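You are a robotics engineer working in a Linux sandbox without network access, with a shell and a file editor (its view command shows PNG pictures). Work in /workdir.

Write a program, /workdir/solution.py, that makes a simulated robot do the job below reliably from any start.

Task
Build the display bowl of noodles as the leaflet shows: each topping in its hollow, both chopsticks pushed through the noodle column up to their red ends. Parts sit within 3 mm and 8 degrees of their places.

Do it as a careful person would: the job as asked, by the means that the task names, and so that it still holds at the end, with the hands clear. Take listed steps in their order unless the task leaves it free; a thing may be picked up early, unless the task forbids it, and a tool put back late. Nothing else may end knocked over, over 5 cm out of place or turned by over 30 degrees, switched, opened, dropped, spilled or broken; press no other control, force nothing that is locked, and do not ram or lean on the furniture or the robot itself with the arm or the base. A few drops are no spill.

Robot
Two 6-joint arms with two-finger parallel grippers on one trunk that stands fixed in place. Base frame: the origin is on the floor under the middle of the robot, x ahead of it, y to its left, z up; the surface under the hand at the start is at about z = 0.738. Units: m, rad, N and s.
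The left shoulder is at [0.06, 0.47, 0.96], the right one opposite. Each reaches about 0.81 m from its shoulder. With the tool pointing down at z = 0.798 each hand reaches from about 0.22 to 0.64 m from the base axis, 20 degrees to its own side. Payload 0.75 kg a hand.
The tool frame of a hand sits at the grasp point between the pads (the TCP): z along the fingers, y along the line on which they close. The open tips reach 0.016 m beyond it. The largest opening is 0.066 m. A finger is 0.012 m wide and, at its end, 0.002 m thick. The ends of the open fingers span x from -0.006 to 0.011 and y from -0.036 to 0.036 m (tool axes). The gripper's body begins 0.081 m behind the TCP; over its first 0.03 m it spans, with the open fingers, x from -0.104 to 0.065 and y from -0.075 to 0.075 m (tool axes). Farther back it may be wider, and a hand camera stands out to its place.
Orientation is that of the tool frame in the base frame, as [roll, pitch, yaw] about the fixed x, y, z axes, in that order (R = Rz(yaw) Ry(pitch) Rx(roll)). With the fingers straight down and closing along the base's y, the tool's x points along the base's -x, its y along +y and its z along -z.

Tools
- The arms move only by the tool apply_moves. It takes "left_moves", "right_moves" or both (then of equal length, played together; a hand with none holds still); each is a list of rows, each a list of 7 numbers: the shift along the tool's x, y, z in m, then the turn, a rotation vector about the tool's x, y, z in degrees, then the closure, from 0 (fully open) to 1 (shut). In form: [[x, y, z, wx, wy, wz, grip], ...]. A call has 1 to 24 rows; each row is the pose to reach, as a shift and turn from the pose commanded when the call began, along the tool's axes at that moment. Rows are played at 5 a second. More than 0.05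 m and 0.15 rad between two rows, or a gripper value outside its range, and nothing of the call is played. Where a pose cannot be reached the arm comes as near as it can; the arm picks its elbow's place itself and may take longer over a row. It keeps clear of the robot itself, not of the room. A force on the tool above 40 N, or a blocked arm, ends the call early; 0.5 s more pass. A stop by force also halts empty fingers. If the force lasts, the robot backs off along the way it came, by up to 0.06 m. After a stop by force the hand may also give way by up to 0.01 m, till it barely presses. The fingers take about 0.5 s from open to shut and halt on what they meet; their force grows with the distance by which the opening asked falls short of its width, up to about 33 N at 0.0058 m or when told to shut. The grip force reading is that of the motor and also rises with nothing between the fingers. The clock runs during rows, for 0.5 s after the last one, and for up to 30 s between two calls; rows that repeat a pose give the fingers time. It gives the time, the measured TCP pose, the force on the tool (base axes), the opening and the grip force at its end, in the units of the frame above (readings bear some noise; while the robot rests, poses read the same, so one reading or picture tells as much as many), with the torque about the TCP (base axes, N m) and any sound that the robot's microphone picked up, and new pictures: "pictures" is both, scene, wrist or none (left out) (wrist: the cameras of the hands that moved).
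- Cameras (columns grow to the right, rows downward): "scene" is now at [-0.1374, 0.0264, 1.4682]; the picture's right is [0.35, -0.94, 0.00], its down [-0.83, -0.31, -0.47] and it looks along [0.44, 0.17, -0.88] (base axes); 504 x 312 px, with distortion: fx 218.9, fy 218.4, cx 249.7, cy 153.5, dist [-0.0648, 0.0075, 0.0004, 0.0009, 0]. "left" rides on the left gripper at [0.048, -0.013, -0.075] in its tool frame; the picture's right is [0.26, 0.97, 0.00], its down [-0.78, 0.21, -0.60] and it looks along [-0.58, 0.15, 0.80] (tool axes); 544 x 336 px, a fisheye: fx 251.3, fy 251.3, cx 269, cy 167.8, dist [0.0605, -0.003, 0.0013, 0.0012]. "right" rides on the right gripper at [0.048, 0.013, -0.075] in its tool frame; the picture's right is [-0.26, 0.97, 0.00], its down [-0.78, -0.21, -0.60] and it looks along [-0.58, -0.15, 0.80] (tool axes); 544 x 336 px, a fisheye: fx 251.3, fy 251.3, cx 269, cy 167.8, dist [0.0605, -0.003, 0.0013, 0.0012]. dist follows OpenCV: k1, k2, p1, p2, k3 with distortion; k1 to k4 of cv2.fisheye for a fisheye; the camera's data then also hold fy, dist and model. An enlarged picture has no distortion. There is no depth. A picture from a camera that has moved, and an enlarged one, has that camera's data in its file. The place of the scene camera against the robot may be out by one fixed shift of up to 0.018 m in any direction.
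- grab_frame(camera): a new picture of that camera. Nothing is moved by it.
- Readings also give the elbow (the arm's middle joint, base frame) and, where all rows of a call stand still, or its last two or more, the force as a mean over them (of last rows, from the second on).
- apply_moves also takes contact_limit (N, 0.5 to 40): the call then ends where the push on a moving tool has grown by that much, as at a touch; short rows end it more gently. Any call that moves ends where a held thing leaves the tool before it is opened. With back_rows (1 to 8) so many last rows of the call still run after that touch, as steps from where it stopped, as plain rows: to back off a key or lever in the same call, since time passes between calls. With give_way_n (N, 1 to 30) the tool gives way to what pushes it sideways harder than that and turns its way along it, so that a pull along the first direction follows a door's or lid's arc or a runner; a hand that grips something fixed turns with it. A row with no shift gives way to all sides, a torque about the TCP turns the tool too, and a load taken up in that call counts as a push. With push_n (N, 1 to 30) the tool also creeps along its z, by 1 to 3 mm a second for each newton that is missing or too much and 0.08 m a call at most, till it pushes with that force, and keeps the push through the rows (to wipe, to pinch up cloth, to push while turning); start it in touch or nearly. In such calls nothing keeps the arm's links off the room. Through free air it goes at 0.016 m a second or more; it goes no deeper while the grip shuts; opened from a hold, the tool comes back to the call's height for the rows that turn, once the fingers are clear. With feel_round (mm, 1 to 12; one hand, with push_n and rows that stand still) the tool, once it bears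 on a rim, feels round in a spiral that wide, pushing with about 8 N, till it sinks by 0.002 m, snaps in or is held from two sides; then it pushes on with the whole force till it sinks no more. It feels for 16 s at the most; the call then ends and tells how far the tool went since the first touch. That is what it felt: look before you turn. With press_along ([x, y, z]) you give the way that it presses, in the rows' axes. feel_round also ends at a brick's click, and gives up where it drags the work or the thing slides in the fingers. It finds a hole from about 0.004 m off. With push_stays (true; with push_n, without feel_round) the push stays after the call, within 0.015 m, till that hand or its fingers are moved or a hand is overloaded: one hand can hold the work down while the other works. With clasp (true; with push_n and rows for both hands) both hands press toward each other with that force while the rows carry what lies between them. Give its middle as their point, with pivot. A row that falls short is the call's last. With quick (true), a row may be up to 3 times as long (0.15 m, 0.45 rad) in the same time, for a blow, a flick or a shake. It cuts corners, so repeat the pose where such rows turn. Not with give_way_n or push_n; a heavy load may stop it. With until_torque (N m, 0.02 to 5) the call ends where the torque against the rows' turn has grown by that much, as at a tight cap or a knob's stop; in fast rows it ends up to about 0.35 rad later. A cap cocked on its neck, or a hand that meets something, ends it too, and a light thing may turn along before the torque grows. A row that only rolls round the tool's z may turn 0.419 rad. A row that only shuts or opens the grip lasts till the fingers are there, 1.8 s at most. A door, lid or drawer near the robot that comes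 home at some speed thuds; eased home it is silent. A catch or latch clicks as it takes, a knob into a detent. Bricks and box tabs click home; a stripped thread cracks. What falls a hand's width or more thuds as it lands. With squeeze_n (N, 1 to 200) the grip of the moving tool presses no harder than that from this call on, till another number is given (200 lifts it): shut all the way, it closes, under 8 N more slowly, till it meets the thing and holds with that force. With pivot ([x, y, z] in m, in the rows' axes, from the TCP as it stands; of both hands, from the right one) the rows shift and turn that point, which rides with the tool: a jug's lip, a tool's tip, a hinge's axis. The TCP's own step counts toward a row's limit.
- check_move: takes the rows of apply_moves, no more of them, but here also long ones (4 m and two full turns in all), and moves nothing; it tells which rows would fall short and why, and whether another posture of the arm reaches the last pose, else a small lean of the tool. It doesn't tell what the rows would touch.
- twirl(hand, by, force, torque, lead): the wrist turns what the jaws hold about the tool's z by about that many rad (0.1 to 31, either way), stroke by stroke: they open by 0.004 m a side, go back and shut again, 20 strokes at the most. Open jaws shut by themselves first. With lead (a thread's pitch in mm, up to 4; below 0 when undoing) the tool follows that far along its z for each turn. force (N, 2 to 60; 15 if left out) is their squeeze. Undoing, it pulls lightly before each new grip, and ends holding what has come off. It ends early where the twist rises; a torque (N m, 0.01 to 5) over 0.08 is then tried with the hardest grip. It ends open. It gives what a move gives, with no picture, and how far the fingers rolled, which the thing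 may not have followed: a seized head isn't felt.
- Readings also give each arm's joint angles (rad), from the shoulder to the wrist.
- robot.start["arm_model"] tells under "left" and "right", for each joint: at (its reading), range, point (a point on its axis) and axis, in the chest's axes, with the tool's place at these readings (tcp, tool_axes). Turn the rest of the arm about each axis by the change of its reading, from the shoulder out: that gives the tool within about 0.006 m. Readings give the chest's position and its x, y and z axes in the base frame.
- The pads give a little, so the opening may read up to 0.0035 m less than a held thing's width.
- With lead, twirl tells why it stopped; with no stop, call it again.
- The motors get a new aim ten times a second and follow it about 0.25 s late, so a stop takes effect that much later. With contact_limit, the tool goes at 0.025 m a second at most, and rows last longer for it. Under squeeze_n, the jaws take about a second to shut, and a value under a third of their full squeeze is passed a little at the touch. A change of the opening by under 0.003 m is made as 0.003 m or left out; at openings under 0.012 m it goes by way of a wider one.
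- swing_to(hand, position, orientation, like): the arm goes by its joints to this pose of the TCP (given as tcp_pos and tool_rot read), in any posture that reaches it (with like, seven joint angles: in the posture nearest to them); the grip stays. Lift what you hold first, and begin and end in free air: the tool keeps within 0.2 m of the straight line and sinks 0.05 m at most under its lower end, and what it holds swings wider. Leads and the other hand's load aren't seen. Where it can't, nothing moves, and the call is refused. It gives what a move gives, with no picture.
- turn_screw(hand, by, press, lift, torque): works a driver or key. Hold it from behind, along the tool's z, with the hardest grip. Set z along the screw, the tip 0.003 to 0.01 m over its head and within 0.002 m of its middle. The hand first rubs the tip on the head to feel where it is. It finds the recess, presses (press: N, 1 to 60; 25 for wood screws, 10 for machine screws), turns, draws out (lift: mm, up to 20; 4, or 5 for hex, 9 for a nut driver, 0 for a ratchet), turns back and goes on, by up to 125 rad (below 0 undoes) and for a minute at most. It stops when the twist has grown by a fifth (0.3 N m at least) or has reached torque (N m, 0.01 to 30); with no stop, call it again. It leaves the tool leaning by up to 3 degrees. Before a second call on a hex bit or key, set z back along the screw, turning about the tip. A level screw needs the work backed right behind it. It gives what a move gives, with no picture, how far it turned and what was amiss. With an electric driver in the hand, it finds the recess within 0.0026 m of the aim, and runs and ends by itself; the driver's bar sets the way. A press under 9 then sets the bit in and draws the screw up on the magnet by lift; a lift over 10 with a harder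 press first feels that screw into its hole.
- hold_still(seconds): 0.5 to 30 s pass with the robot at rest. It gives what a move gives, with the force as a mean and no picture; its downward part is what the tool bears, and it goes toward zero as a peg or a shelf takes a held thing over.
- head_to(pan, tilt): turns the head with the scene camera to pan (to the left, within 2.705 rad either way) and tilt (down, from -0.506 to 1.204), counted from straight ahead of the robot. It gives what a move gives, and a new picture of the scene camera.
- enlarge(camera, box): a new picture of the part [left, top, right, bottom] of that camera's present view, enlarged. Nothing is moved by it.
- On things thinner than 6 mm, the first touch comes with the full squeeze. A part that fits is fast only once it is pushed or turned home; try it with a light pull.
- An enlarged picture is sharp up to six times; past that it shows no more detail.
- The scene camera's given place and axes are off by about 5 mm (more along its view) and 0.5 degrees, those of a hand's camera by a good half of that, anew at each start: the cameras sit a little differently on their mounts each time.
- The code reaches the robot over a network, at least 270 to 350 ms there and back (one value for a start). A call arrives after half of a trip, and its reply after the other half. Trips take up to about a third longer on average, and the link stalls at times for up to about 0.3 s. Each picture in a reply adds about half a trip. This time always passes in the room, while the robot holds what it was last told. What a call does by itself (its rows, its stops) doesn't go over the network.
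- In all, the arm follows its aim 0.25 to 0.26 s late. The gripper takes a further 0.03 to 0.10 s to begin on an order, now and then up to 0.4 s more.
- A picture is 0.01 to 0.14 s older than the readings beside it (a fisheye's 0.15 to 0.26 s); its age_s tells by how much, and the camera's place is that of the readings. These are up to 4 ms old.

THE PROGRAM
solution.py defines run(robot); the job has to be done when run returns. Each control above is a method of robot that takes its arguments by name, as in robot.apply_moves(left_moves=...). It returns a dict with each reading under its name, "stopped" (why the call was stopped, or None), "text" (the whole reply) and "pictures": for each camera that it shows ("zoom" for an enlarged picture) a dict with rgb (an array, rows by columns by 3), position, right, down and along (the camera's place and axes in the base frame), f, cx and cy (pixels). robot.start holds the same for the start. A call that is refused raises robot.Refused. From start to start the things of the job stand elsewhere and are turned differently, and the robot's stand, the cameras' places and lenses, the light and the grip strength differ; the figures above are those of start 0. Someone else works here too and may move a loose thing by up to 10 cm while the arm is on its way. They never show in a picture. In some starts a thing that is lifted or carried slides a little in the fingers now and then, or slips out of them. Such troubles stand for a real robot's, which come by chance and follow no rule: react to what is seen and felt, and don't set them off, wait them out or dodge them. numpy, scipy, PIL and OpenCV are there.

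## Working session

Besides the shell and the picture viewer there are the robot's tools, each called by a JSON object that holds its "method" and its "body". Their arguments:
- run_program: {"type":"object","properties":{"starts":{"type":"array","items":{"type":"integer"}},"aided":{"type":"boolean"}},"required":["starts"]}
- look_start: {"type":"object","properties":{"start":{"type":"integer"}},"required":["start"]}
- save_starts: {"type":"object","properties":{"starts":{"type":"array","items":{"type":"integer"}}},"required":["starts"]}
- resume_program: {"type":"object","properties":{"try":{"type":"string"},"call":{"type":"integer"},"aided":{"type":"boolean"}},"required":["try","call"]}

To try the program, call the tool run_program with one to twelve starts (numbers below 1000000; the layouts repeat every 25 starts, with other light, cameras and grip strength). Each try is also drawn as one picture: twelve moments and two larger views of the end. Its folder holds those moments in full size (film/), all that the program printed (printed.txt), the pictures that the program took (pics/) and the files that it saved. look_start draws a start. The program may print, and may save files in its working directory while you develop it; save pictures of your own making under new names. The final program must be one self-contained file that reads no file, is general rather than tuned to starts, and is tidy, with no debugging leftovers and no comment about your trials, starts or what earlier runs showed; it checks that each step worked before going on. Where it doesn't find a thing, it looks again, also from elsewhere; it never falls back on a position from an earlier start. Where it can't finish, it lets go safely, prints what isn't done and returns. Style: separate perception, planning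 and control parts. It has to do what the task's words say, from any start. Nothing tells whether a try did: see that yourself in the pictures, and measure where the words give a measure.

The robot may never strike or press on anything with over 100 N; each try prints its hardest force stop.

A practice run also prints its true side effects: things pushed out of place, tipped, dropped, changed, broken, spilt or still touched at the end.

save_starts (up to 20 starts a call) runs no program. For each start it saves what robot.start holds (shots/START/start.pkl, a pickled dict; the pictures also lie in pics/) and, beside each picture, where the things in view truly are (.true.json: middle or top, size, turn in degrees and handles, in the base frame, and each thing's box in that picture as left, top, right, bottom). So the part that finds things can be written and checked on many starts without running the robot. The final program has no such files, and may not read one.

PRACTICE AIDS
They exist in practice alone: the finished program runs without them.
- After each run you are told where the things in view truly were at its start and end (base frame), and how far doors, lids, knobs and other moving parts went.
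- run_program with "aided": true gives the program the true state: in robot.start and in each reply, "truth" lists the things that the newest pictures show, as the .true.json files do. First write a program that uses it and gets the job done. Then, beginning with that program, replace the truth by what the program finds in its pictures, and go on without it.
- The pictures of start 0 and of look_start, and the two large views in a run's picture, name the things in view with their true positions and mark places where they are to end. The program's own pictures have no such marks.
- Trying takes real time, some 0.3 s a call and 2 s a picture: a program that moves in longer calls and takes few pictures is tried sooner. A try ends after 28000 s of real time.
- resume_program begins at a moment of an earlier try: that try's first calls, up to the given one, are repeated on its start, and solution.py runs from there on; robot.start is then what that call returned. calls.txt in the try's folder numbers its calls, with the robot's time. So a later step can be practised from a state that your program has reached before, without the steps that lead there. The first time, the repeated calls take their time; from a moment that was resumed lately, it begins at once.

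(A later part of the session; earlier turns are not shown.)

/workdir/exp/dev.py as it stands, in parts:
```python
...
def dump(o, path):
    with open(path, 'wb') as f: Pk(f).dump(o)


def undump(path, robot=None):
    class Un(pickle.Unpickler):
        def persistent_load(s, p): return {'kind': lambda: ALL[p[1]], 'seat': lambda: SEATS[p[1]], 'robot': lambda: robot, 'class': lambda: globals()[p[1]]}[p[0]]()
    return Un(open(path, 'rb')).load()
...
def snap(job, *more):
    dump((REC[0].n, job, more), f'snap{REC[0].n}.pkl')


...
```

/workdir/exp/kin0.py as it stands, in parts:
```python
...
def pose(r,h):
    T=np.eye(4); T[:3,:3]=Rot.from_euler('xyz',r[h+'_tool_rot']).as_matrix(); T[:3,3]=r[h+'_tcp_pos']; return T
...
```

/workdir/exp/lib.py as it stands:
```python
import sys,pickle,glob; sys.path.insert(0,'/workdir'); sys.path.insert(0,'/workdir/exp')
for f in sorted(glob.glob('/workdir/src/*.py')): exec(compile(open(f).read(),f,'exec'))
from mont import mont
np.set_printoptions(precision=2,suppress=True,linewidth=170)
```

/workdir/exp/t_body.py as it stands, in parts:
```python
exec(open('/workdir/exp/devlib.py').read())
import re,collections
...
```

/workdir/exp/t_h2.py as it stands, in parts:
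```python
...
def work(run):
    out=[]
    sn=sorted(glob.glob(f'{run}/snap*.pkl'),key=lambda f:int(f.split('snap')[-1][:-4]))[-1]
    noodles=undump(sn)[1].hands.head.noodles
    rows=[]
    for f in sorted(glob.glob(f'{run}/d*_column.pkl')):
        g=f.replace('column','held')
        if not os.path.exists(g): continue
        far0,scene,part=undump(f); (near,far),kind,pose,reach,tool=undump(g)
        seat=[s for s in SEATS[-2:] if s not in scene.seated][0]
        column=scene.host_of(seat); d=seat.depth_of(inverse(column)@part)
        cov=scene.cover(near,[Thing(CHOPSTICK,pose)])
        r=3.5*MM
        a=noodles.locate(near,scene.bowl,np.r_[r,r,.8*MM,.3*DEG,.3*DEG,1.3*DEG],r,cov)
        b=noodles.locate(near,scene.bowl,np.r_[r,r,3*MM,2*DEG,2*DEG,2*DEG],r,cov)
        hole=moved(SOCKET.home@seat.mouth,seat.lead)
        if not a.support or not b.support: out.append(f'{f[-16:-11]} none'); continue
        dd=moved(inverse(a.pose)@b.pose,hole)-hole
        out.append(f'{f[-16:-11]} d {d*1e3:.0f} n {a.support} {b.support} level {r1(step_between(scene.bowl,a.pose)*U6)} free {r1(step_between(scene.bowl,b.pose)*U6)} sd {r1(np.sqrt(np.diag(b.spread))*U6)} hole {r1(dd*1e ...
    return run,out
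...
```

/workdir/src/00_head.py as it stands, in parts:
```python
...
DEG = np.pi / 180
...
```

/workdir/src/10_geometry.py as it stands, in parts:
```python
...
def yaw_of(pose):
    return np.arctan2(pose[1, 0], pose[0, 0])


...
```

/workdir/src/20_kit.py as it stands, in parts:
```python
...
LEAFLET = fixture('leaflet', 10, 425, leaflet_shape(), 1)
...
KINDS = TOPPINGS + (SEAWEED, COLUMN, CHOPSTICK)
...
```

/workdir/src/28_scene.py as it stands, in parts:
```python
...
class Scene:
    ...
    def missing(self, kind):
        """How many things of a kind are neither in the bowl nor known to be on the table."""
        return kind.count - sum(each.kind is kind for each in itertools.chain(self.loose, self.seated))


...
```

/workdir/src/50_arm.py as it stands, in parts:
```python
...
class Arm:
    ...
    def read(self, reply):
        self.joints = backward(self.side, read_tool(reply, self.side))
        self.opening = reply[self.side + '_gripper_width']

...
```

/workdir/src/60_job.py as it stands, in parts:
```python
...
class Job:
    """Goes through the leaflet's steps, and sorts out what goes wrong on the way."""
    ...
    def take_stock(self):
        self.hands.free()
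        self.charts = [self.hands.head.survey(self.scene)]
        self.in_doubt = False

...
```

```bash
cd /workdir && cat exp/t_p1.py | head -40; sed -n '/^class Kind/,/^class Seat/p' src/20_kit.py | head -60; grep -n "LEAFLET\|^BAMBOO\|^BUTTER\|^RACK\|^REST\|^STEPS\|^KINDS\|^TOPPINGS" -A1 src/20_kit.py; grep -n "LEAFLET" src/3*.py; cat exp/x10.py; grep -n "def " exp/dev.py
```

```text
exec(open('/workdir/exp/lib.py').read()); import time
SC=pickle.load(open('/workdir/exp/scenes.pkl','rb')); ALL={k.name:k for k in KINDS+(RACK,REST,LEAFLET)}
log=pickle.load(open('/workdir/runs/010_start0/log.pkl','rb')); st=log[0][2]
models={h:ArmModel(h,inverse(read_tool(st,h))@told_pose(st['pictures'][h])) for h in SIDES}
def scene_of(s):
    d=SC[s]; return Scene(d['table'],d['bowl'].copy(),d['top'],loose=[Thing(ALL[n],p.copy()) for n,p in d['loose']])
def pitch(t): return round(np.arcsin(t.hold.tool[2,0])/DEG)
if __name__=='__main__':
  for s in map(int,sys.argv[1:]):
    sc=scene_of(s)
    for step in STEPS:
        while True:
            t0=time.time(); P=Planner(sc,models); seats=[x for x in SEATS if x.kind in step and x not in sc.seated and (x.host is None or x.host in sc.seated)]
            c=[t for th in sc.loose if th.kind in step for t in P.direct(th,[x for x in seats if x.kind is th.kind])[:1]]
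            if not c:
                print('  left',[th.kind.name for th in sc.loose if th.kind in step]); break
            t=min(c,key=lambda t:t.cost); print(s,t.thing.kind.name,t.side,t.thing.pose[:2,3],SEATS.index(t.seat),pitch(t),round(t.cost,1),round(time.time()-t0,1))
            sc.loose.remove(t.thing); sc.seated[t.seat]=inverse(sc.bowl)@sc.host_of(t.seat)@t.seat.home
class Kind:
    """A kind of part.

    turns: in how many equal turns about z it fills its place. looks: in how many it
    looks the same. grips: the directions across which it can be held. grip_at: where
    along x and z the fingertips take it. rest: its origin's height in its holder.
    rolls: in how many equal turns about x it is the same.
    """
    name: str
    count: int
    outline: np.ndarray
    shape: Shape
    turns: int
    looks: int
    grips: tuple
    grip_at: tuple = (0.0, 8.5 * MM)
    rest: float = 0.0
    rolls: int = 1

    @property
    def height(self):
        return self.shape.corners[:, 2].max()

    @property
    def radius(self):
        return length(self.outline).max() * MM

    @property
    def stands_free(self):
        """Whether it is a part that needs no holder."""
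        return bool(self.grips) and not self.rest


def topping(name, count, outline, top, marks, turns, looks, grips, **more):
    return Kind(name, count, outline, Shape([bevelled(outline, *top)], marks), turns, looks, grips, **more)


def column_shape():
    """A block with a plain cap and two holes through it."""
    levels = [at_height(rectangle(36, across), z) for z, across in ((0, 23.2), (123.2, 23.2), (131, 12.1))]
    marks = [(np.c_[np.full(5, 18 * end), loop(rectangle(6.3, 6.3) + [0, z], 0)[0][:, :2]], np.array([end, 0.0, 0.0]))
             for end in (1, -1) for z in HOLE_HEIGHTS]
    marks += [(levels[1][:2] * [1, side, 1], np.array([0.0, side, 0.0])) for side in (1, -1)]
    return Shape([Hull(np.vstack(levels) * MM)], marks, flat=True)


ALL_FLATS = tuple(np.arange(8) * np.pi / 8)
SQUARE_FLATS = (0.0, np.pi / 2)
HOLE_HEIGHTS = (101.2, 116.1)
PALE_RINGS = ((-3.2, 10.8), (3.7, 3.7), (-10.9, -3.6), (10.7, -2.5), (-3.8, -10.6))

FISH = topping('fish cake', 2, sixteen_sides(15), (15.7, 1.1, 1.1),
               spiral(8.89, 4.49, 2.25, 15.7, 480), 16, 1, ALL_FLATS)
BAMBOO = topping('bamboo shoot', 2, rectangle(40, 15), (17, 2.0, 1.5),
                 [loop(rectangle(37.7, 7.7), 17)], 2, 2, SQUARE_FLATS)
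EGG = topping('egg half', 2, egg_outline(25, 18), (17.8, 1.0, 0.9),
              [loop(egg_outline(23.9, 16.75), 17.8)] + [loop(ring(r, 32) - [4.47, 0], 17.8) for r in (11.73, 7.65)],
              1, 1, SQUARE_FLATS, grip_at=(-3.9 * MM, 9.0 * MM))
PORK = topping('pork slice', 3, sixteen_sides(25), (15.7, 1.1, 1.1),
               [loop(ring(22.37, 48), 15.7)] + spiral(19.29, 9.7, 3.0, 15.7, 560), 16, 1, ALL_FLATS)
89:BAMBOO = topping('bamboo shoot', 2, rectangle(40, 15), (17, 2.0, 1.5),
90-                 [loop(rectangle(37.7, 7.7), 17)], 2, 2, SQUARE_FLATS)
--
98:BUTTER = topping('butter cube', 1, rectangle(16, 16), (16, 1.5, 1.5),
99-                 [], 4, 4, SQUARE_FLATS, grip_at=(0.0, 9.5 * MM), rolls=2)
--
130:RACK = fixture('seaweed rack', 150, 40, Shape([box((-75, -20, 0), (75, 20, 16.5))], flat=True), 2)
131:REST = fixture('chopstick rest', 145, 90, Shape(
132-    [box((-72, -45, 0), (73, 45, 4)), box((-47, -45, 4), (-37, 45, 18)), box((63, -45, 4), (73, 45, 18))],
--
134:LEAFLET = fixture('leaflet', 10, 425, leaflet_shape(), 1)
135-
136:TOPPINGS = (FISH, BAMBOO, EGG, PORK, CORN, ONION, MUSHROOM, BUTTER)
137:KINDS = TOPPINGS + (SEAWEED, COLUMN, CHOPSTICK)
138-
--
245:STEPS = ((FISH, BAMBOO), (EGG, PORK), (CORN, ONION, MUSHROOM), (BUTTER,), (SEAWEED,), (COLUMN,), (CHOPSTICK,))
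src/36_table.py:126:        board = [thing for thing in scene.loose if thing.kind is LEAFLET]
src/36_table.py:233:    kept = [thing for thing in scene.loose if thing.kind is LEAFLET or not chart.shows_gone(thing)]
src/38_eyes.py:185:            board = search_edges([whole], LEAFLET.shape, poses, shift_grid(0.24, 8 * MM, FLAT_AXES), 5 * MM, leeway)
src/38_eyes.py:186:            scene.loose.append(Thing(LEAFLET, board.pose))
# resume a whole job from a snap listed in exp/resume.txt (run n [stop after so many seated])
def experiment(robot):
    def gap(c):
        log = pickle.load(open(f'/workdir/runs/{c[0]}/log.pkl', 'rb'))
        return abs([e[3]['time'] for e in log if e[0] <= int(c[1]) and 'time' in e[3]][-1] - robot.start.get('time', robot.hold_still(seconds=0.5)['time']))
    c = min([l.split() for l in open('/workdir/exp/resume.txt')], key=gap)
    n, job, more = undump(f'/workdir/runs/{c[0]}/snap{c[1]}.pkl', robot); robot.n += n; print('resumed', c)
    try:
        for _ in range(60):
            if job.persist(job.advance) or len(job.scene.seated) >= int((c + [99])[2]): break
        print('Done')
    except Trouble as t: print('Stopped', t)
    job.hands.free()
10:    def __init__(s, robot):
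12:    def __getattr__(s, n):
13:        def f(**k):
18:    def save(s): pickle.dump(s.log, open('log.pkl', 'wb'))
22:    def persistent_id(s, o):
29:def dump(o, path):
33:def undump(path, robot=None):
35:        def persistent_load(s, p): return {'kind': lambda: ALL[p[1]], 'seat': lambda: SEATS[p[1]], 'robot': lambda: robot, 'class': lambda: globals()[p[1]]}[p[0]]()
42:def snap(job, *more):
46:def drawn(view, items, name):
54:def spy(cls, name, after):
56:    def new(self, *a, **k):
61:def _light(view):
65:def say(*a): print(f'[{REC[0].n}]', *a)
66:def keep(name, *o): dump(o, f'd{REC[0].n:04d}_{name}.pkl')
67:def r1(v): return '(' + ' '.join(f'{x:.1f}' for x in v) + ')'
68:def _standing(r, eye, view, thing, scene, reach):
71:def _held(r, eye, views, kind, pose, reach, hidden=None):
75:def _bowl(r, eye, view, noodles, scene, reach, held=(), level=False):
79:def find_seated(views, seat, home, hidden):
83:def find_askew(views, thing, hidden):
90:def _hole(r, h, s):
94:def _watch(r, h, s):
99:def find_threaded(view, scene, home):
104:def update_scene(scene, chart, **k):
108:def find_fallen(views, suspect, scene):
116:def before(cls, name, first):
118:    def new(self, *a, **k):
123:def _move(job, t, seats):
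135:def run(robot):
```

```bash
cd /workdir && tail -16 runs/036_start20/calls.txt | cut -c1-160; grep -n "apply_moves" runs/036_start20/calls.txt | awk '{print $1,$2,$3,$4,$5}' | sed -n '60,125p' | tr '\n' ';' | cut -c1-2500; ls runs/036_start20/pics | tail -12; ls runs/036_start69/pics | tail -12
```

```text
649 662.2 s enlarge
650 662.7 s enlarge
651 663.3 s enlarge
652 663.8 s enlarge
653 666.3 s apply_moves
654 666.6 s grab_frame
655 667.1 s enlarge
656 668.3 s enlarge
657 668.8 s enlarge
658 669.3 s enlarge
659 669.8 s enlarge
660 670.3 s enlarge
661 670.8 s enlarge
662 671.3 s enlarge
663 671.8 s enlarge
664 673.8 s apply_moves
97:97 219.5 s apply_moves ;98:98 220.9 s apply_moves ;99:99 222.8 s apply_moves ;100:100 227.8 s apply_moves ;103:103 231.9 s apply_moves ;104:104 236.5 s apply_moves ;106:106 238.6 s apply_moves ;107:107 240.4 s apply_moves ;108:108 242.1 s apply_moves ;109:109 243.7 s apply_moves ;110:110 247.7 s apply_moves ;112:112 250.5 s apply_moves ;113:113 251.5 s apply_moves ;114:114 252.6 s apply_moves ;115:115 253.6 s apply_moves ;116:116 256.4 s apply_moves ;117:117 257.5 s apply_moves ;118:118 259.2 s apply_moves ;119:119 261.0 s apply_moves ;121:121 263.9 s apply_moves ;123:123 266.7 s apply_moves ;124:124 270.6 s apply_moves ;125:125 274.4 s apply_moves ;136:136 282.6 s apply_moves ;147:147 290.6 s apply_moves ;158:158 298.6 s apply_moves ;169:169 306.8 s apply_moves ;180:180 314.9 s apply_moves ;191:191 323.2 s apply_moves ;202:202 331.2 s apply_moves ;213:213 339.4 s apply_moves ;224:224 347.6 s apply_moves ;235:235 355.8 s apply_moves ;246:246 364.0 s apply_moves ;257:257 372.1 s apply_moves ;268:268 380.3 s apply_moves ;279:279 388.4 s apply_moves ;290:290 396.8 s apply_moves ;301:301 404.9 s apply_moves ;312:312 412.9 s apply_moves ;323:323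 420.9 s apply_moves ;334:334 429.0 s apply_moves ;345:345 437.1 s apply_moves ;356:356 445.3 s apply_moves ;367:367 453.5 s apply_moves ;378:378 462.0 s apply_moves ;389:389 470.2 s apply_moves ;400:400 478.4 s apply_moves ;411:411 486.6 s apply_moves ;422:422 494.7 s apply_moves ;433:433 502.8 s apply_moves ;444:444 511.1 s apply_moves ;455:455 519.2 s apply_moves ;466:466 527.2 s apply_moves ;477:477 535.4 s apply_moves ;488:488 543.7 s apply_moves ;499:499 552.0 s apply_moves ;510:510 560.3 s apply_moves ;521:521 568.6 s apply_moves ;532:532 576.7 s apply_moves ;543:543 584.7 s apply_moves ;554:554 592.9 s apply_moves ;565:565 601.1 s apply_moves ;576:576 609.5 s apply_moves ;587:587 617.8 s apply_moves ;598:598 626.3 s apply_moves ;
682_zoom.json
682_zoom.png
683_zoom.json
683_zoom.png
684_zoom.json
684_zoom.png
685_zoom.json
685_zoom.png
686_zoom.json
686_zoom.png
687_zoom.json
687_zoom.png
825_zoom.json
825_zoom.png
826_zoom.json
826_zoom.png
827_zoom.json
827_zoom.png
828_zoom.json
828_zoom.png
829_zoom.json
829_zoom.png
830_zoom.json
830_zoom.png
```

```bash
cd /workdir && cp -r src src_036 && cat > exp/x12.py <<'EOF'
# survey only; dumps the scene
def experiment(robot):
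    job = Job(robot)
    job.take_stock()
    dump(job.scene, 'scene.pkl')
EOF
./build_exp.sh x12; sed -n 120,150p exp/dev.py; sed -n 165,215p src/38_eyes.py; sed -n 118,134p src/20_kit.py
```

```text
    setattr(cls, name, new)


def _move(job, t, seats):
    say('MOVE', t.thing.kind.name, t.side, r1(t.thing.pose[:2, 3] * 1e3), [SEATS.index(s) for s in seats], f't={REC[0].t}', rss()); snap(job, t, seats)
before(Job, 'move', _move)
before(Job, 'take_stock', lambda job: snap(job))
before(Hands, 'examine', lambda h, t: say('EXAMINE', t.kind.name, r1(t.middle * 1e3), rss()))
before(Hands, 'put_down', lambda h, g: say('  put down', r1(g[:3, 3] * 1e3), f'tilt {tilt_of(g) / DEG:.0f}'))
before(Hands, 'inspect', lambda h, t: say('INSPECT', t))
before(Hands, 'drag', lambda h, s: say('DRAG', s.side, s.poses[-1][:2, 3] * 1e3, round(yaw_of(s.poses[-1]) / DEG, 1)))
before(Hands, 'let_go', lambda h: say('  let go', r1((inverse(h.scene.bowl) @ h.part)[:3, 3] * 1e3), h.arm.reply[h.side + '_force']))


final_run = run
def run(robot):
    import sys, contextlib
    REC[0] = r = Rec(robot); t0 = time.time()
    with open('trace.txt', 'w', 1) as f, contextlib.redirect_stdout(f):
        try: experiment(r)
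        except Exception: traceback.print_exc(-3, file=f, chain=False)
        finally: r.save(); print('real', {k: (v[0], round(v[1])) for k, v in r.real.items()}, 'cpu', round(time.process_time()), 'rss', rss())
    print(''.join([l[:110].rstrip() + '; ' for l in open('trace.txt') if l.startswith(('Looking', 'Stopped', 'Traceback', 'Not done', 'Done'))][-6:]), f'calls {r.n} t {r.t} real {time.time() - t0:.0f}')
spy(Hands, 'feel_edge', lambda r, h, m: say('  edge', r1((r - m)[:3, 3] * 1e3)))
            if reach:
                shifts = shift_grid(reach, 4 * MM, FLAT_AXES)
                near = search_edges([whole], RIM, [near], shifts, 3 * MM, self.BOWL_LEEWAY).pose
            view = self.look(moved(near, at_height(ring(BOWL_RADIUS + 15 * MM), 0)))
            if (self.track_bowl(view, scene, near, 8 * MM)
                    or self.track_bowl(view, scene, self.noodles.spot(view, near, 50 * MM).pose, 8 * MM)):
                return view
        raise Trouble('the bowl is not to be seen')

    def survey(self, scene):
        """Brings the scene up to date with all that the head can see; gives the chart of it."""
        whole = self.whole()
        if scene.top is not None:
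            self.find_bowl(scene, whole)
        surely_table = rectangle(0.3, 0.7) + [0.47, scene.bowl[1, 3]]
        chart = TableMap(self.table_view(whole, scene.table), scene.table, surely_table)
        if scene.top is None:
            scene.top, scene.tone = chart.outline(chart.bare), chart.tone
            poses = [flat_pose(0.78, scene.bowl[1, 3], scene.table, yaw * DEG) for yaw in range(-20, 21, 4)]
            leeway = np.r_[20 * MM, 20 * MM, 1 * MM, 0.1 * DEG, 0.1 * DEG, 6 * DEG]
            board = search_edges([whole], LEAFLET.shape, poses, shift_grid(0.24, 8 * MM, FLAT_AXES), 5 * MM, leeway)
            scene.loose.append(Thing(LEAFLET, board.pose))
        spots = chart.spots(chart.within(scene.top, 30 * MM), 10)
        scene.unseen = spots[np.min([length((spots - SHOULDER[side])[:, :2]) for side in SIDES], 0) < 0.75]
        update_scene(scene, chart)
        return chart


class HandEye:
    """Looks at things with a hand's camera."""

    def __init__(self, robot, arm):
        self.robot, self.arm = robot, arm
        self.lens = robot.start['pictures'][arm.side]

    def look(self, points, least=70):
        """An enlarged view of points."""
        model = self.arm.model
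        pose = model.camera(self.arm.joints)
        picture = self.robot.enlarge(camera=self.arm.side, box=box_around(View(self.lens, pose), points, 1.0, least))
        back = inverse(model.mount)
        blockers = [Hull(moved(back, hull.corners)) for hull in fingers(self.arm.opening)]
        return View(picture['pictures']['zoom'], pose, blockers)

    def find_fingers(self):
        """Corrects the camera's place on the hand by where it shows the fingertips."""
        model, opening = self.arm.model, self.arm.opening
        view = self.look(bounds(fingertips(opening), self.arm.tool, 9 * MM))
        view.pose, view.blockers = model.mount, []
        fit = fit_fingertips(view, opening)
        if fit.support > 0.65:
    bowls = [(103, 47, 50, 38), (-100, 43, 35, 35), (52, 126, 36, 28), (-50, 128, 38, 30), (-145, 129, 39, 31)]
    bowls += [(y, 219, 40, 31) for y in (156, 54, -49, -153)]
    chains = [ring(1, 24) * [wide, high] + [y, z] for y, z, wide, high in bowls] + [rectangle(425, 303) + [0, 151]]
    marks = [(np.roll(loop(chain, 0)[0], 1, 1) @ lean.T, -lean[:, 0]) for chain in chains]
    board = box_corners((1, -212, 0), (5, 212, 303)) @ lean.T
    return Shape([Hull(np.vstack([board, board * [1, 1, 0]]) * MM)], marks)


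def fixture(name, along, across, shape, looks):
    return Kind(name, 1, rectangle(along, across), shape, looks, looks, ())


RACK = fixture('seaweed rack', 150, 40, Shape([box((-75, -20, 0), (75, 20, 16.5))], flat=True), 2)
REST = fixture('chopstick rest', 145, 90, Shape(
    [box((-72, -45, 0), (73, 45, 4)), box((-47, -45, 4), (-37, 45, 18)), box((63, -45, 4), (73, 45, 18))],
    flat=True), 1)
LEAFLET = fixture('leaflet', 10, 425, leaflet_shape(), 1)
```

{"method": "run_program", "body": {"starts": [20,21,22,23,24,69], "aided": true}}

```text
start 20: the program ran to its end; ended at 16 s after 17 calls; force stops 0; side effects: none; picture: runs/037_start20/film.png
truly, at the start (base frame, m): red display bowl middle [0.477, 0.151, 0.79], turned -85.0 degrees; plastic pork slice middle [0.321, 0.374, 0.756], turned -54.0 degrees; plastic pork slice middle [0.4, 0.492, 0.756], turned 138.0 degrees; plastic pork slice middle [0.291, 0.572, 0.756], turned 25.0 degrees; plastic egg half middle [0.664, 0.118, 0.757], turned -7.0 degrees; plastic egg half middle [0.519, 0.591, 0.757], turned 108.0 degrees; plastic fish cake middle [0.597, 0.382, 0.756], turned -43.0 degrees; plastic fish cake middle [0.682, 0.264, 0.756], turned 63.0 degrees; plastic mushroom middle [0.495, 0.345, 0.758], turned -102.0 degrees; plastic sweetcorn heap middle [0.553, -0.043, 0.756], turned 138.0 degrees; plastic butter cube middle [0.621, -0.013, 0.756], turned 171.0 degrees; plastic spring onion heap middle [0.463, -0.182, 0.756], turned 35.0 degrees; plastic bamboo shoot middle [0.347, -0.283, 0.756], turned 110.0 degrees; plastic bamboo shoot middle [0.687, -0.101, 0.756], turned 104.0 degrees; plastic seaweed sheet middle [0.687, 0.358, 0.786], turned -88.0 degrees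; plastic seaweed sheet middle [0.684, 0.438, 0.786], turned -88.0 degrees
truly, at the end (base frame, m): red display bowl middle [0.477, 0.151, 0.79], turned -85.0 degrees; plastic pork slice middle [0.321, 0.374, 0.756], turned -54.0 degrees; plastic pork slice middle [0.4, 0.492, 0.756], turned 138.0 degrees; plastic pork slice middle [0.291, 0.572, 0.756], turned 25.0 degrees; plastic egg half middle [0.664, 0.118, 0.757], turned -7.0 degrees; plastic egg half middle [0.519, 0.591, 0.757], turned 108.0 degrees; plastic fish cake middle [0.597, 0.382, 0.756], turned -43.0 degrees; plastic fish cake middle [0.682, 0.264, 0.756], turned 63.0 degrees; plastic mushroom middle [0.495, 0.345, 0.758], turned -102.0 degrees; plastic sweetcorn heap middle [0.553, -0.043, 0.756], turned 138.0 degrees; plastic spring onion heap middle [0.463, -0.182, 0.756], turned 35.0 degrees; plastic bamboo shoot middle [0.347, -0.283, 0.756], turned 110.0 degrees; plastic bamboo shoot middle [0.687, -0.101, 0.756], turned 104.0 degrees; plastic seaweed sheet middle [0.687, 0.358, 0.786], turned -88.0 degrees; plastic seaweed sheet middle [0.684, 0.438, 0.786], turned -88.0 degrees; plastic noodle column middle [0.449, -0.05, 0.813], turned 113.0 degrees
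 calls 17 t 10.9 real 51

start 21: the program ran to its end; ended at 15 s after 17 calls; force stops 0; side effects: none; picture: runs/037_start21/film.png
truly, at the start (base frame, m): red display bowl middle [0.403, 0.105, 0.78], turned 162.0 degrees; plastic pork slice middle [0.417, 0.399, 0.746], turned 173.0 degrees; plastic pork slice middle [0.467, 0.466, 0.746], turned 15.0 degrees; plastic pork slice middle [0.556, 0.577, 0.746], turned 49.0 degrees; plastic egg half middle [0.626, 0.199, 0.747], turned -79.0 degrees; plastic egg half middle [0.373, 0.55, 0.747], turned -80.0 degrees; plastic fish cake middle [0.43, 0.302, 0.746], turned 42.0 degrees; plastic mushroom middle [0.362, 0.323, 0.748], turned -97.0 degrees; plastic sweetcorn heap middle [0.498, -0.121, 0.746], turned 177.0 degrees; plastic butter cube middle [0.265, -0.319, 0.746], turned -27.0 degrees; plastic spring onion heap middle [0.312, -0.203, 0.746], turned -49.0 degrees; plastic bamboo shoot middle [0.638, -0.103, 0.746], turned 171.0 degrees; plastic bamboo shoot middle [0.298, -0.132, 0.746], turned -94.0 degrees; plastic seaweed sheet middle [0.588, 0.312, 0.776], turned -92.0 degrees; plastic seaweed sheet middle [0.59, 0.392, 0.776], turned -92.0 degrees; plastic noodle column middle [0.363, -0.118, 0.803], turned 57.0 degrees
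truly, at the end (base frame, m): red display bowl middle [0.403, 0.105, 0.78], turned 162.0 degrees; plastic pork slice middle [0.417, 0.399, 0.746], turned 173.0 degrees; plastic pork slice middle [0.467, 0.466, 0.746], turned 15.0 degrees; plastic pork slice middle [0.556, 0.577, 0.746], turned 49.0 degrees; plastic egg half middle [0.626, 0.199, 0.747], turned -79.0 degrees; plastic egg half middle [0.373, 0.55, 0.747], turned -80.0 degrees; plastic fish cake middle [0.43, 0.302, 0.746], turned 42.0 degrees; plastic mushroom middle [0.362, 0.323, 0.748], turned -97.0 degrees; plastic sweetcorn heap middle [0.498, -0.121, 0.746], turned 177.0 degrees; plastic butter cube middle [0.265, -0.319, 0.746], turned -27.0 degrees; plastic spring onion heap middle [0.312, -0.203, 0.746], turned -49.0 degrees; plastic bamboo shoot middle [0.638, -0.103, 0.746], turned 171.0 degrees; plastic bamboo shoot middle [0.298, -0.132, 0.746], turned -94.0 degrees; plastic seaweed sheet middle [0.588, 0.312, 0.776], turned -92.0 degrees; plastic seaweed sheet middle [0.59, 0.392, 0.776], turned -92.0 degrees; plastic noodle column middle [0.363, -0.118, 0.803], turned 57.0 degrees
 calls 17 t 10.6 real 60

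start 22: the program ran to its end; ended at 15 s after 16 calls; force stops 0; side effects: none; picture: runs/037_start22/film.png
truly, at the start (base frame, m): red display bowl middle [0.55, 0.008, 0.788], turned -92.0 degrees; plastic pork slice middle [0.441, 0.494, 0.753], turned 159.0 degrees; plastic pork slice middle [0.561, 0.486, 0.753], turned -108.0 degrees; plastic pork slice middle [0.337, 0.467, 0.753], turned 112.0 degrees; plastic egg half middle [0.411, 0.353, 0.754], turned -171.0 degrees; plastic egg half middle [0.594, 0.391, 0.754], turned 41.0 degrees; plastic fish cake middle [0.693, 0.181, 0.753], turned -97.0 degrees; plastic fish cake middle [0.33, 0.213, 0.753], turned -17.0 degrees; plastic mushroom middle [0.331, 0.131, 0.756], turned 180.0 degrees; plastic sweetcorn heap middle [0.625, -0.176, 0.753], turned 1.0 degrees; plastic butter cube middle [0.692, -0.22, 0.753], turned 19.0 degrees; plastic spring onion heap middle [0.349, -0.087, 0.753], turned -174.0 degrees; plastic bamboo shoot middle [0.347, -0.195, 0.754], turned 12.0 degrees; plastic bamboo shoot middle [0.304, -0.347, 0.754], turned -87.0 degrees; plastic seaweed sheet middle [0.564, 0.225, 0.783], turned -82.0 degrees; plastic seaweed sheet middle [0.553, 0.304, 0.783], turned -82.0 degrees
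truly, at the end (base frame, m): red display bowl middle [0.55, 0.008, 0.788], turned -92.0 degrees; plastic pork slice middle [0.441, 0.494, 0.753], turned 159.0 degrees; plastic pork slice middle [0.561, 0.486, 0.753], turned -108.0 degrees; plastic pork slice middle [0.337, 0.467, 0.753], turned 112.0 degrees; plastic egg half middle [0.411, 0.353, 0.754], turned -171.0 degrees; plastic egg half middle [0.594, 0.391, 0.754], turned 41.0 degrees; plastic fish cake middle [0.693, 0.181, 0.753], turned -97.0 degrees; plastic fish cake middle [0.33, 0.213, 0.753], turned -17.0 degrees; plastic mushroom middle [0.331, 0.131, 0.756], turned 180.0 degrees; plastic sweetcorn heap middle [0.625, -0.176, 0.753], turned 1.0 degrees; plastic spring onion heap middle [0.349, -0.087, 0.753], turned -174.0 degrees; plastic bamboo shoot middle [0.347, -0.195, 0.754], turned 12.0 degrees; plastic bamboo shoot middle [0.304, -0.347, 0.754], turned -87.0 degrees; plastic seaweed sheet middle [0.564, 0.225, 0.783], turned -82.0 degrees; plastic seaweed sheet middle [0.553, 0.304, 0.783], turned -82.0 degrees; plastic noodle column middle [0.352, -0.428, 0.811], turned -101.0 degrees
 calls 16 t 10.9 real 52

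start 23: the program ran to its end; ended at 15 s after 17 calls; force stops 0; side effects: none; picture: runs/037_start23/film.png
truly, at the start (base frame, m): red display bowl middle [0.52, 0.186, 0.785], turned -85.0 degrees; plastic pork slice middle [0.429, 0.499, 0.751], turned -27.0 degrees; plastic pork slice middle [0.597, 0.68, 0.751], turned 27.0 degrees; plastic pork slice middle [0.303, 0.564, 0.751], turned 165.0 degrees; plastic egg half middle [0.33, 0.377, 0.752], turned 147.0 degrees; plastic egg half middle [0.716, 0.424, 0.752], turned 69.0 degrees; plastic fish cake middle [0.541, 0.408, 0.751], turned -93.0 degrees; plastic fish cake middle [0.368, 0.589, 0.751], turned 173.0 degrees; plastic mushroom middle [0.33, 0.283, 0.753], turned -156.0 degrees; plastic sweetcorn heap middle [0.504, -0.006, 0.75], turned 79.0 degrees; plastic butter cube middle [0.415, -0.027, 0.75], turned -176.0 degrees; plastic spring onion heap middle [0.459, -0.082, 0.75], turned 45.0 degrees; plastic bamboo shoot middle [0.457, -0.153, 0.751], turned -135.0 degrees; plastic bamboo shoot middle [0.508, -0.28, 0.751], turned 31.0 degrees; plastic seaweed sheet middle [0.611, 0.455, 0.78], turned -75.0 degrees; plastic seaweed sheet middle [0.59, 0.532, 0.78], turned -75.0 degrees
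truly, at the end (base frame, m): red display bowl middle [0.52, 0.186, 0.785], turned -85.0 degrees; plastic pork slice middle [0.429, 0.499, 0.751], turned -27.0 degrees; plastic pork slice middle [0.597, 0.68, 0.751], turned 27.0 degrees; plastic pork slice middle [0.303, 0.564, 0.751], turned 165.0 degrees; plastic egg half middle [0.33, 0.377, 0.752], turned 147.0 degrees; plastic egg half middle [0.716, 0.424, 0.752], turned 69.0 degrees; plastic fish cake middle [0.541, 0.408, 0.751], turned -93.0 degrees; plastic fish cake middle [0.368, 0.589, 0.751], turned 173.0 degrees; plastic mushroom middle [0.33, 0.283, 0.753], turned -156.0 degrees; plastic sweetcorn heap middle [0.504, -0.006, 0.75], turned 79.0 degrees; plastic butter cube middle [0.415, -0.027, 0.75], turned -176.0 degrees; plastic spring onion heap middle [0.459, -0.082, 0.75], turned 45.0 degrees; plastic bamboo shoot middle [0.457, -0.153, 0.751], turned -135.0 degrees; plastic bamboo shoot middle [0.508, -0.28, 0.751], turned 31.0 degrees; plastic seaweed sheet middle [0.611, 0.455, 0.78], turned -75.0 degrees; plastic seaweed sheet middle [0.59, 0.532, 0.78], turned -75.0 degrees
 calls 17 t 10.6 real 48

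start 24: the program ran to its end; ended at 14 s after 16 calls; force stops 0; side effects: none; picture: runs/037_start24/film.png
truly, at the start (base frame, m): red display bowl middle [0.439, 0.097, 0.774], turned -97.0 degrees; plastic pork slice middle [0.333, 0.314, 0.739], turned -40.0 degrees; plastic pork slice middle [0.739, 0.457, 0.739], turned -82.0 degrees; plastic pork slice middle [0.427, 0.424, 0.739], turned 77.0 degrees; plastic egg half middle [0.622, 0.091, 0.74], turned -70.0 degrees; plastic egg half middle [0.507, 0.418, 0.74], turned 42.0 degrees; plastic fish cake middle [0.372, 0.528, 0.739], turned -8.0 degrees; plastic fish cake middle [0.4, 0.295, 0.739], turned -25.0 degrees; plastic mushroom middle [0.495, 0.29, 0.742], turned -107.0 degrees; plastic sweetcorn heap middle [0.605, -0.014, 0.739], turned -87.0 degrees; plastic butter cube middle [0.265, 0.026, 0.739], turned 50.0 degrees; plastic spring onion heap middle [0.367, -0.289, 0.739], turned -27.0 degrees; plastic bamboo shoot middle [0.311, -0.074, 0.74], turned -66.0 degrees; plastic bamboo shoot middle [0.327, -0.136, 0.74], turned 122.0 degrees; plastic seaweed sheet middle [0.59, 0.284, 0.769], turned -101.0 degrees; plastic seaweed sheet middle [0.605, 0.363, 0.769], turned -101.0 degrees
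truly, at the end (base frame, m): red display bowl middle [0.439, 0.097, 0.774], turned -97.0 degrees; plastic pork slice middle [0.333, 0.314, 0.739], turned -40.0 degrees; plastic pork slice middle [0.739, 0.457, 0.739], turned -82.0 degrees; plastic pork slice middle [0.427, 0.424, 0.739], turned 77.0 degrees; plastic egg half middle [0.622, 0.091, 0.74], turned -70.0 degrees; plastic egg half middle [0.507, 0.418, 0.74], turned 42.0 degrees; plastic fish cake middle [0.372, 0.528, 0.739], turned -8.0 degrees; plastic fish cake middle [0.4, 0.295, 0.739], turned -25.0 degrees; plastic mushroom middle [0.495, 0.29, 0.742], turned -107.0 degrees; plastic sweetcorn heap middle [0.605, -0.014, 0.739], turned -87.0 degrees; plastic butter cube middle [0.265, 0.026, 0.739], turned 50.0 degrees; plastic spring onion heap middle [0.367, -0.289, 0.739], turned -27.0 degrees; plastic bamboo shoot middle [0.311, -0.074, 0.74], turned -66.0 degrees; plastic bamboo shoot middle [0.327, -0.136, 0.74], turned 122.0 degrees; plastic seaweed sheet middle [0.59, 0.284, 0.769], turned -101.0 degrees; plastic seaweed sheet middle [0.605, 0.363, 0.769], turned -101.0 degrees
 calls 16 t 10.3 real 52

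start 69: the program ran to its end; ended at 15 s after 16 calls; force stops 0; side effects: none; picture: runs/037_start69/film.png
truly, at the start (base frame, m): red display bowl middle [0.415, 0.16, 0.78], turned -86.0 degrees; plastic pork slice middle [0.225, 0.516, 0.745], turned -86.0 degrees; plastic pork slice middle [0.236, 0.38, 0.745], turned 88.0 degrees; plastic pork slice middle [0.244, 0.653, 0.745], turned 23.0 degrees; plastic egg half middle [0.32, 0.482, 0.746], turned -44.0 degrees; plastic egg half middle [0.4, 0.631, 0.746], turned -3.0 degrees; plastic fish cake middle [0.216, 0.222, 0.745], turned -43.0 degrees; plastic fish cake middle [0.583, 0.262, 0.745], turned 6.0 degrees; plastic mushroom middle [0.392, 0.555, 0.748], turned 71.0 degrees; plastic sweetcorn heap middle [0.222, 0.148, 0.745], turned 149.0 degrees; plastic spring onion heap middle [0.319, -0.169, 0.745], turned 149.0 degrees; plastic bamboo shoot middle [0.247, -0.065, 0.746], turned -12.0 degrees; plastic bamboo shoot middle [0.334, -0.047, 0.746], turned -19.0 degrees; plastic seaweed sheet middle [0.477, 0.403, 0.775], turned -97.0 degrees; plastic seaweed sheet middle [0.486, 0.483, 0.775], turned -97.0 degrees; plastic noodle column middle [0.43, -0.319, 0.803], turned -149.0 degrees
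truly, at the end (base frame, m): red display bowl middle [0.415, 0.16, 0.78], turned -86.0 degrees; plastic pork slice middle [0.225, 0.516, 0.745], turned -86.0 degrees; plastic pork slice middle [0.236, 0.38, 0.745], turned 88.0 degrees; plastic pork slice middle [0.244, 0.653, 0.745], turned 23.0 degrees; plastic egg half middle [0.32, 0.482, 0.746], turned -44.0 degrees; plastic egg half middle [0.4, 0.631, 0.746], turned -3.0 degrees; plastic fish cake middle [0.216, 0.222, 0.745], turned -43.0 degrees; plastic fish cake middle [0.583, 0.262, 0.745], turned 6.0 degrees; plastic mushroom middle [0.392, 0.555, 0.748], turned 71.0 degrees; plastic sweetcorn heap middle [0.222, 0.148, 0.745], turned 149.0 degrees; plastic spring onion heap middle [0.319, -0.169, 0.745], turned 149.0 degrees; plastic bamboo shoot middle [0.247, -0.065, 0.746], turned -12.0 degrees; plastic bamboo shoot middle [0.334, -0.047, 0.746], turned -19.0 degrees; plastic seaweed sheet middle [0.477, 0.403, 0.775], turned -97.0 degrees; plastic seaweed sheet middle [0.486, 0.483, 0.775], turned -97.0 degrees; plastic noodle column middle [0.43, -0.319, 0.803], turned -149.0 degrees
 calls 16 t 10.8 real 61
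```

```bash
cd /workdir; cat exp/devlib.py; cat > exp/mklay.py <<'EOF'
exec(open('/workdir/exp/devlib.py').read())
import re, os
out={}
for d in sorted(glob.glob('/workdir/runs/03[057]_*')+glob.glob('/workdir/runs/02[67]_*')):
    s=int(d.split('start')[1])
    try:
        if os.path.exists(d+'/scene.pkl'): sc=undump(d+'/scene.pkl')
        else:
            ns=sorted(int(re.findall(r'snap(\d+)',f)[0]) for f in glob.glob(d+'/snap*.pkl'))
            sc=None
            for n in ns:
                j=undump(f'{d}/snap{n}.pkl')[1]
                if j.scene.top is not None: sc=j.scene; break
        out[s]=dict(table=sc.table,bowl=sc.bowl,top=sc.top,loose=[(t.kind.name,t.pose) for t in sc.loose])
        L=[t for t in sc.loose if t.kind is LEAFLET][0]
        print(s,s%25,len(sc.loose),len(sc.seated),'bowl',sc.bowl[:2,3],'leaflet',L.pose[:2,3].round(3),round(yaw_of(L.pose)/DEG),[k.name for k in KINDS if sc.missing(k)])
    except Exception as e: print(d,'ERR',repr(e)[:80])
pickle.dump(out,open('/workdir/exp/layouts.pkl','wb'))
EOF
python3 exp/mklay.py
```

```text
exec(open('/workdir/exp/lib.py').read())
_s=open('/workdir/exp/dev.py').read(); exec(_s[:_s.index('def spy(')])

def r1(v): return '(' + ' '.join(f'{x:.1f}' for x in v) + ')'
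11 11 21 0 bowl [0.34 0.03] leaflet [0.67 0.01] 1 []
13 13 21 0 bowl [ 0.59 -0.17] leaflet [ 0.78 -0.15] 5 []
5 5 21 0 bowl [ 0.48 -0.04] leaflet [ 0.67 -0.19] -9 []
0 0 21 0 bowl [0.49 0.08] leaflet [0.68 0.08] 0 []
1 1 21 0 bowl [0.48 0.08] leaflet [ 0.7  -0.07] -1 []
12 12 21 0 bowl [ 0.53 -0.03] leaflet [0.72 0.01] 2 []
19 19 21 0 bowl [0.42 0.17] leaflet [0.66 0.11] 6 []
2 2 21 0 bowl [0.37 0.04] leaflet [0.7  0.11] 3 []
3 3 21 0 bowl [ 0.56 -0.02] leaflet [ 0.75 -0.04] -2 []
38 13 21 0 bowl [ 0.57 -0.17] leaflet [ 0.76 -0.16] 5 []
4 4 21 0 bowl [0.49 0.03] leaflet [0.74 0.04] 3 []
6 6 21 0 bowl [ 0.51 -0.01] leaflet [ 0.75 -0.09] 2 []
7 7 21 0 bowl [0.39 0.07] leaflet [ 0.65 -0.02] 6 []
8 8 21 0 bowl [0.44 0.12] leaflet [0.65 0.13] 1 []
9 9 21 0 bowl [ 0.51 -0.02] leaflet [0.71 0.03] 5 []
37 12 21 0 bowl [ 0.52 -0.02] leaflet [0.72 0.02] 2 []
39 14 21 0 bowl [0.37 0.03] leaflet [ 0.71 -0.12] -7 []
40 15 21 0 bowl [ 0.46 -0.12] leaflet [ 0.73 -0.05] 3 []
41 16 21 0 bowl [ 0.51 -0.05] leaflet [ 0.69 -0.06] -1 []
42 17 21 0 bowl [0.45 0.08] leaflet [ 0.65 -0.02] 9 []
43 18 21 0 bowl [0.5  0.02] leaflet [ 0.68 -0.02] 1 []
44 19 21 0 bowl [0.42 0.18] leaflet [0.66 0.12] 6 []
50 0 21 0 bowl [0.47 0.07] leaflet [0.66 0.07] -1 []
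55 5 21 0 bowl [ 0.49 -0.02] leaflet [ 0.67 -0.18] -9 []
56 6 21 0 bowl [ 0.49 -0.01] leaflet [ 0.73 -0.09] 4 []
60 10 21 0 bowl [0.5  0.03] leaflet [0.76 0.18] -6 []
61 11 21 0 bowl [0.35 0.02] leaflet [0.67 0.03] 2 []
51 1 21 0 bowl [0.49 0.1 ] leaflet [ 0.7  -0.05] -1 []
52 2 21 0 bowl [0.43 0.01] leaflet [0.7  0.12] 3 []
53 3 21 0 bowl [ 0.56 -0.02] leaflet [ 0.76 -0.03] -1 []
54 4 21 0 bowl [0.48 0.03] leaflet [0.73 0.03] 3 []
57 7 21 0 bowl [0.4  0.06] leaflet [ 0.66 -0.03] 6 []
58 8 21 0 bowl [0.35 0.05] leaflet [0.64 0.12] 2 []
59 9 21 0 bowl [0.51 0.  ] leaflet [0.71 0.04] 5 []
62 12 21 0 bowl [ 0.53 -0.03] leaflet [0.72 0.01] 3 []
63 13 21 0 bowl [ 0.57 -0.18] leaflet [ 0.76 -0.17] 5 []
64 14 21 0 bowl [0.38 0.05] leaflet [ 0.73 -0.1 ] -7 []
65 15 21 0 bowl [ 0.44 -0.12] leaflet [ 0.71 -0.05] 3 []
66 16 21 0 bowl [ 0.5  -0.04] leaflet [ 0.69 -0.05] 0 []
20 20 19 0 bowl [0.48 0.16] leaflet [0.75 0.11] 4 ['egg half', 'sweetcorn']
21 21 20 0 bowl [0.41 0.1 ] leaflet [0.7  0.01] -6 ['fish cake']
22 22 21 0 bowl [0.57 0.01] leaflet [0.76 0.03] 0 []
23 23 21 0 bowl [0.52 0.18] leaflet [0.73 0.11] 17 []
24 24 20 0 bowl [0.45 0.11] leaflet [0.68 0.05] -8 ['egg half']
69 19 17 0 bowl [0.41 0.17] leaflet [0.65 0.11] 7 ['fish cake', 'sweetcorn', 'butter cube']
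```

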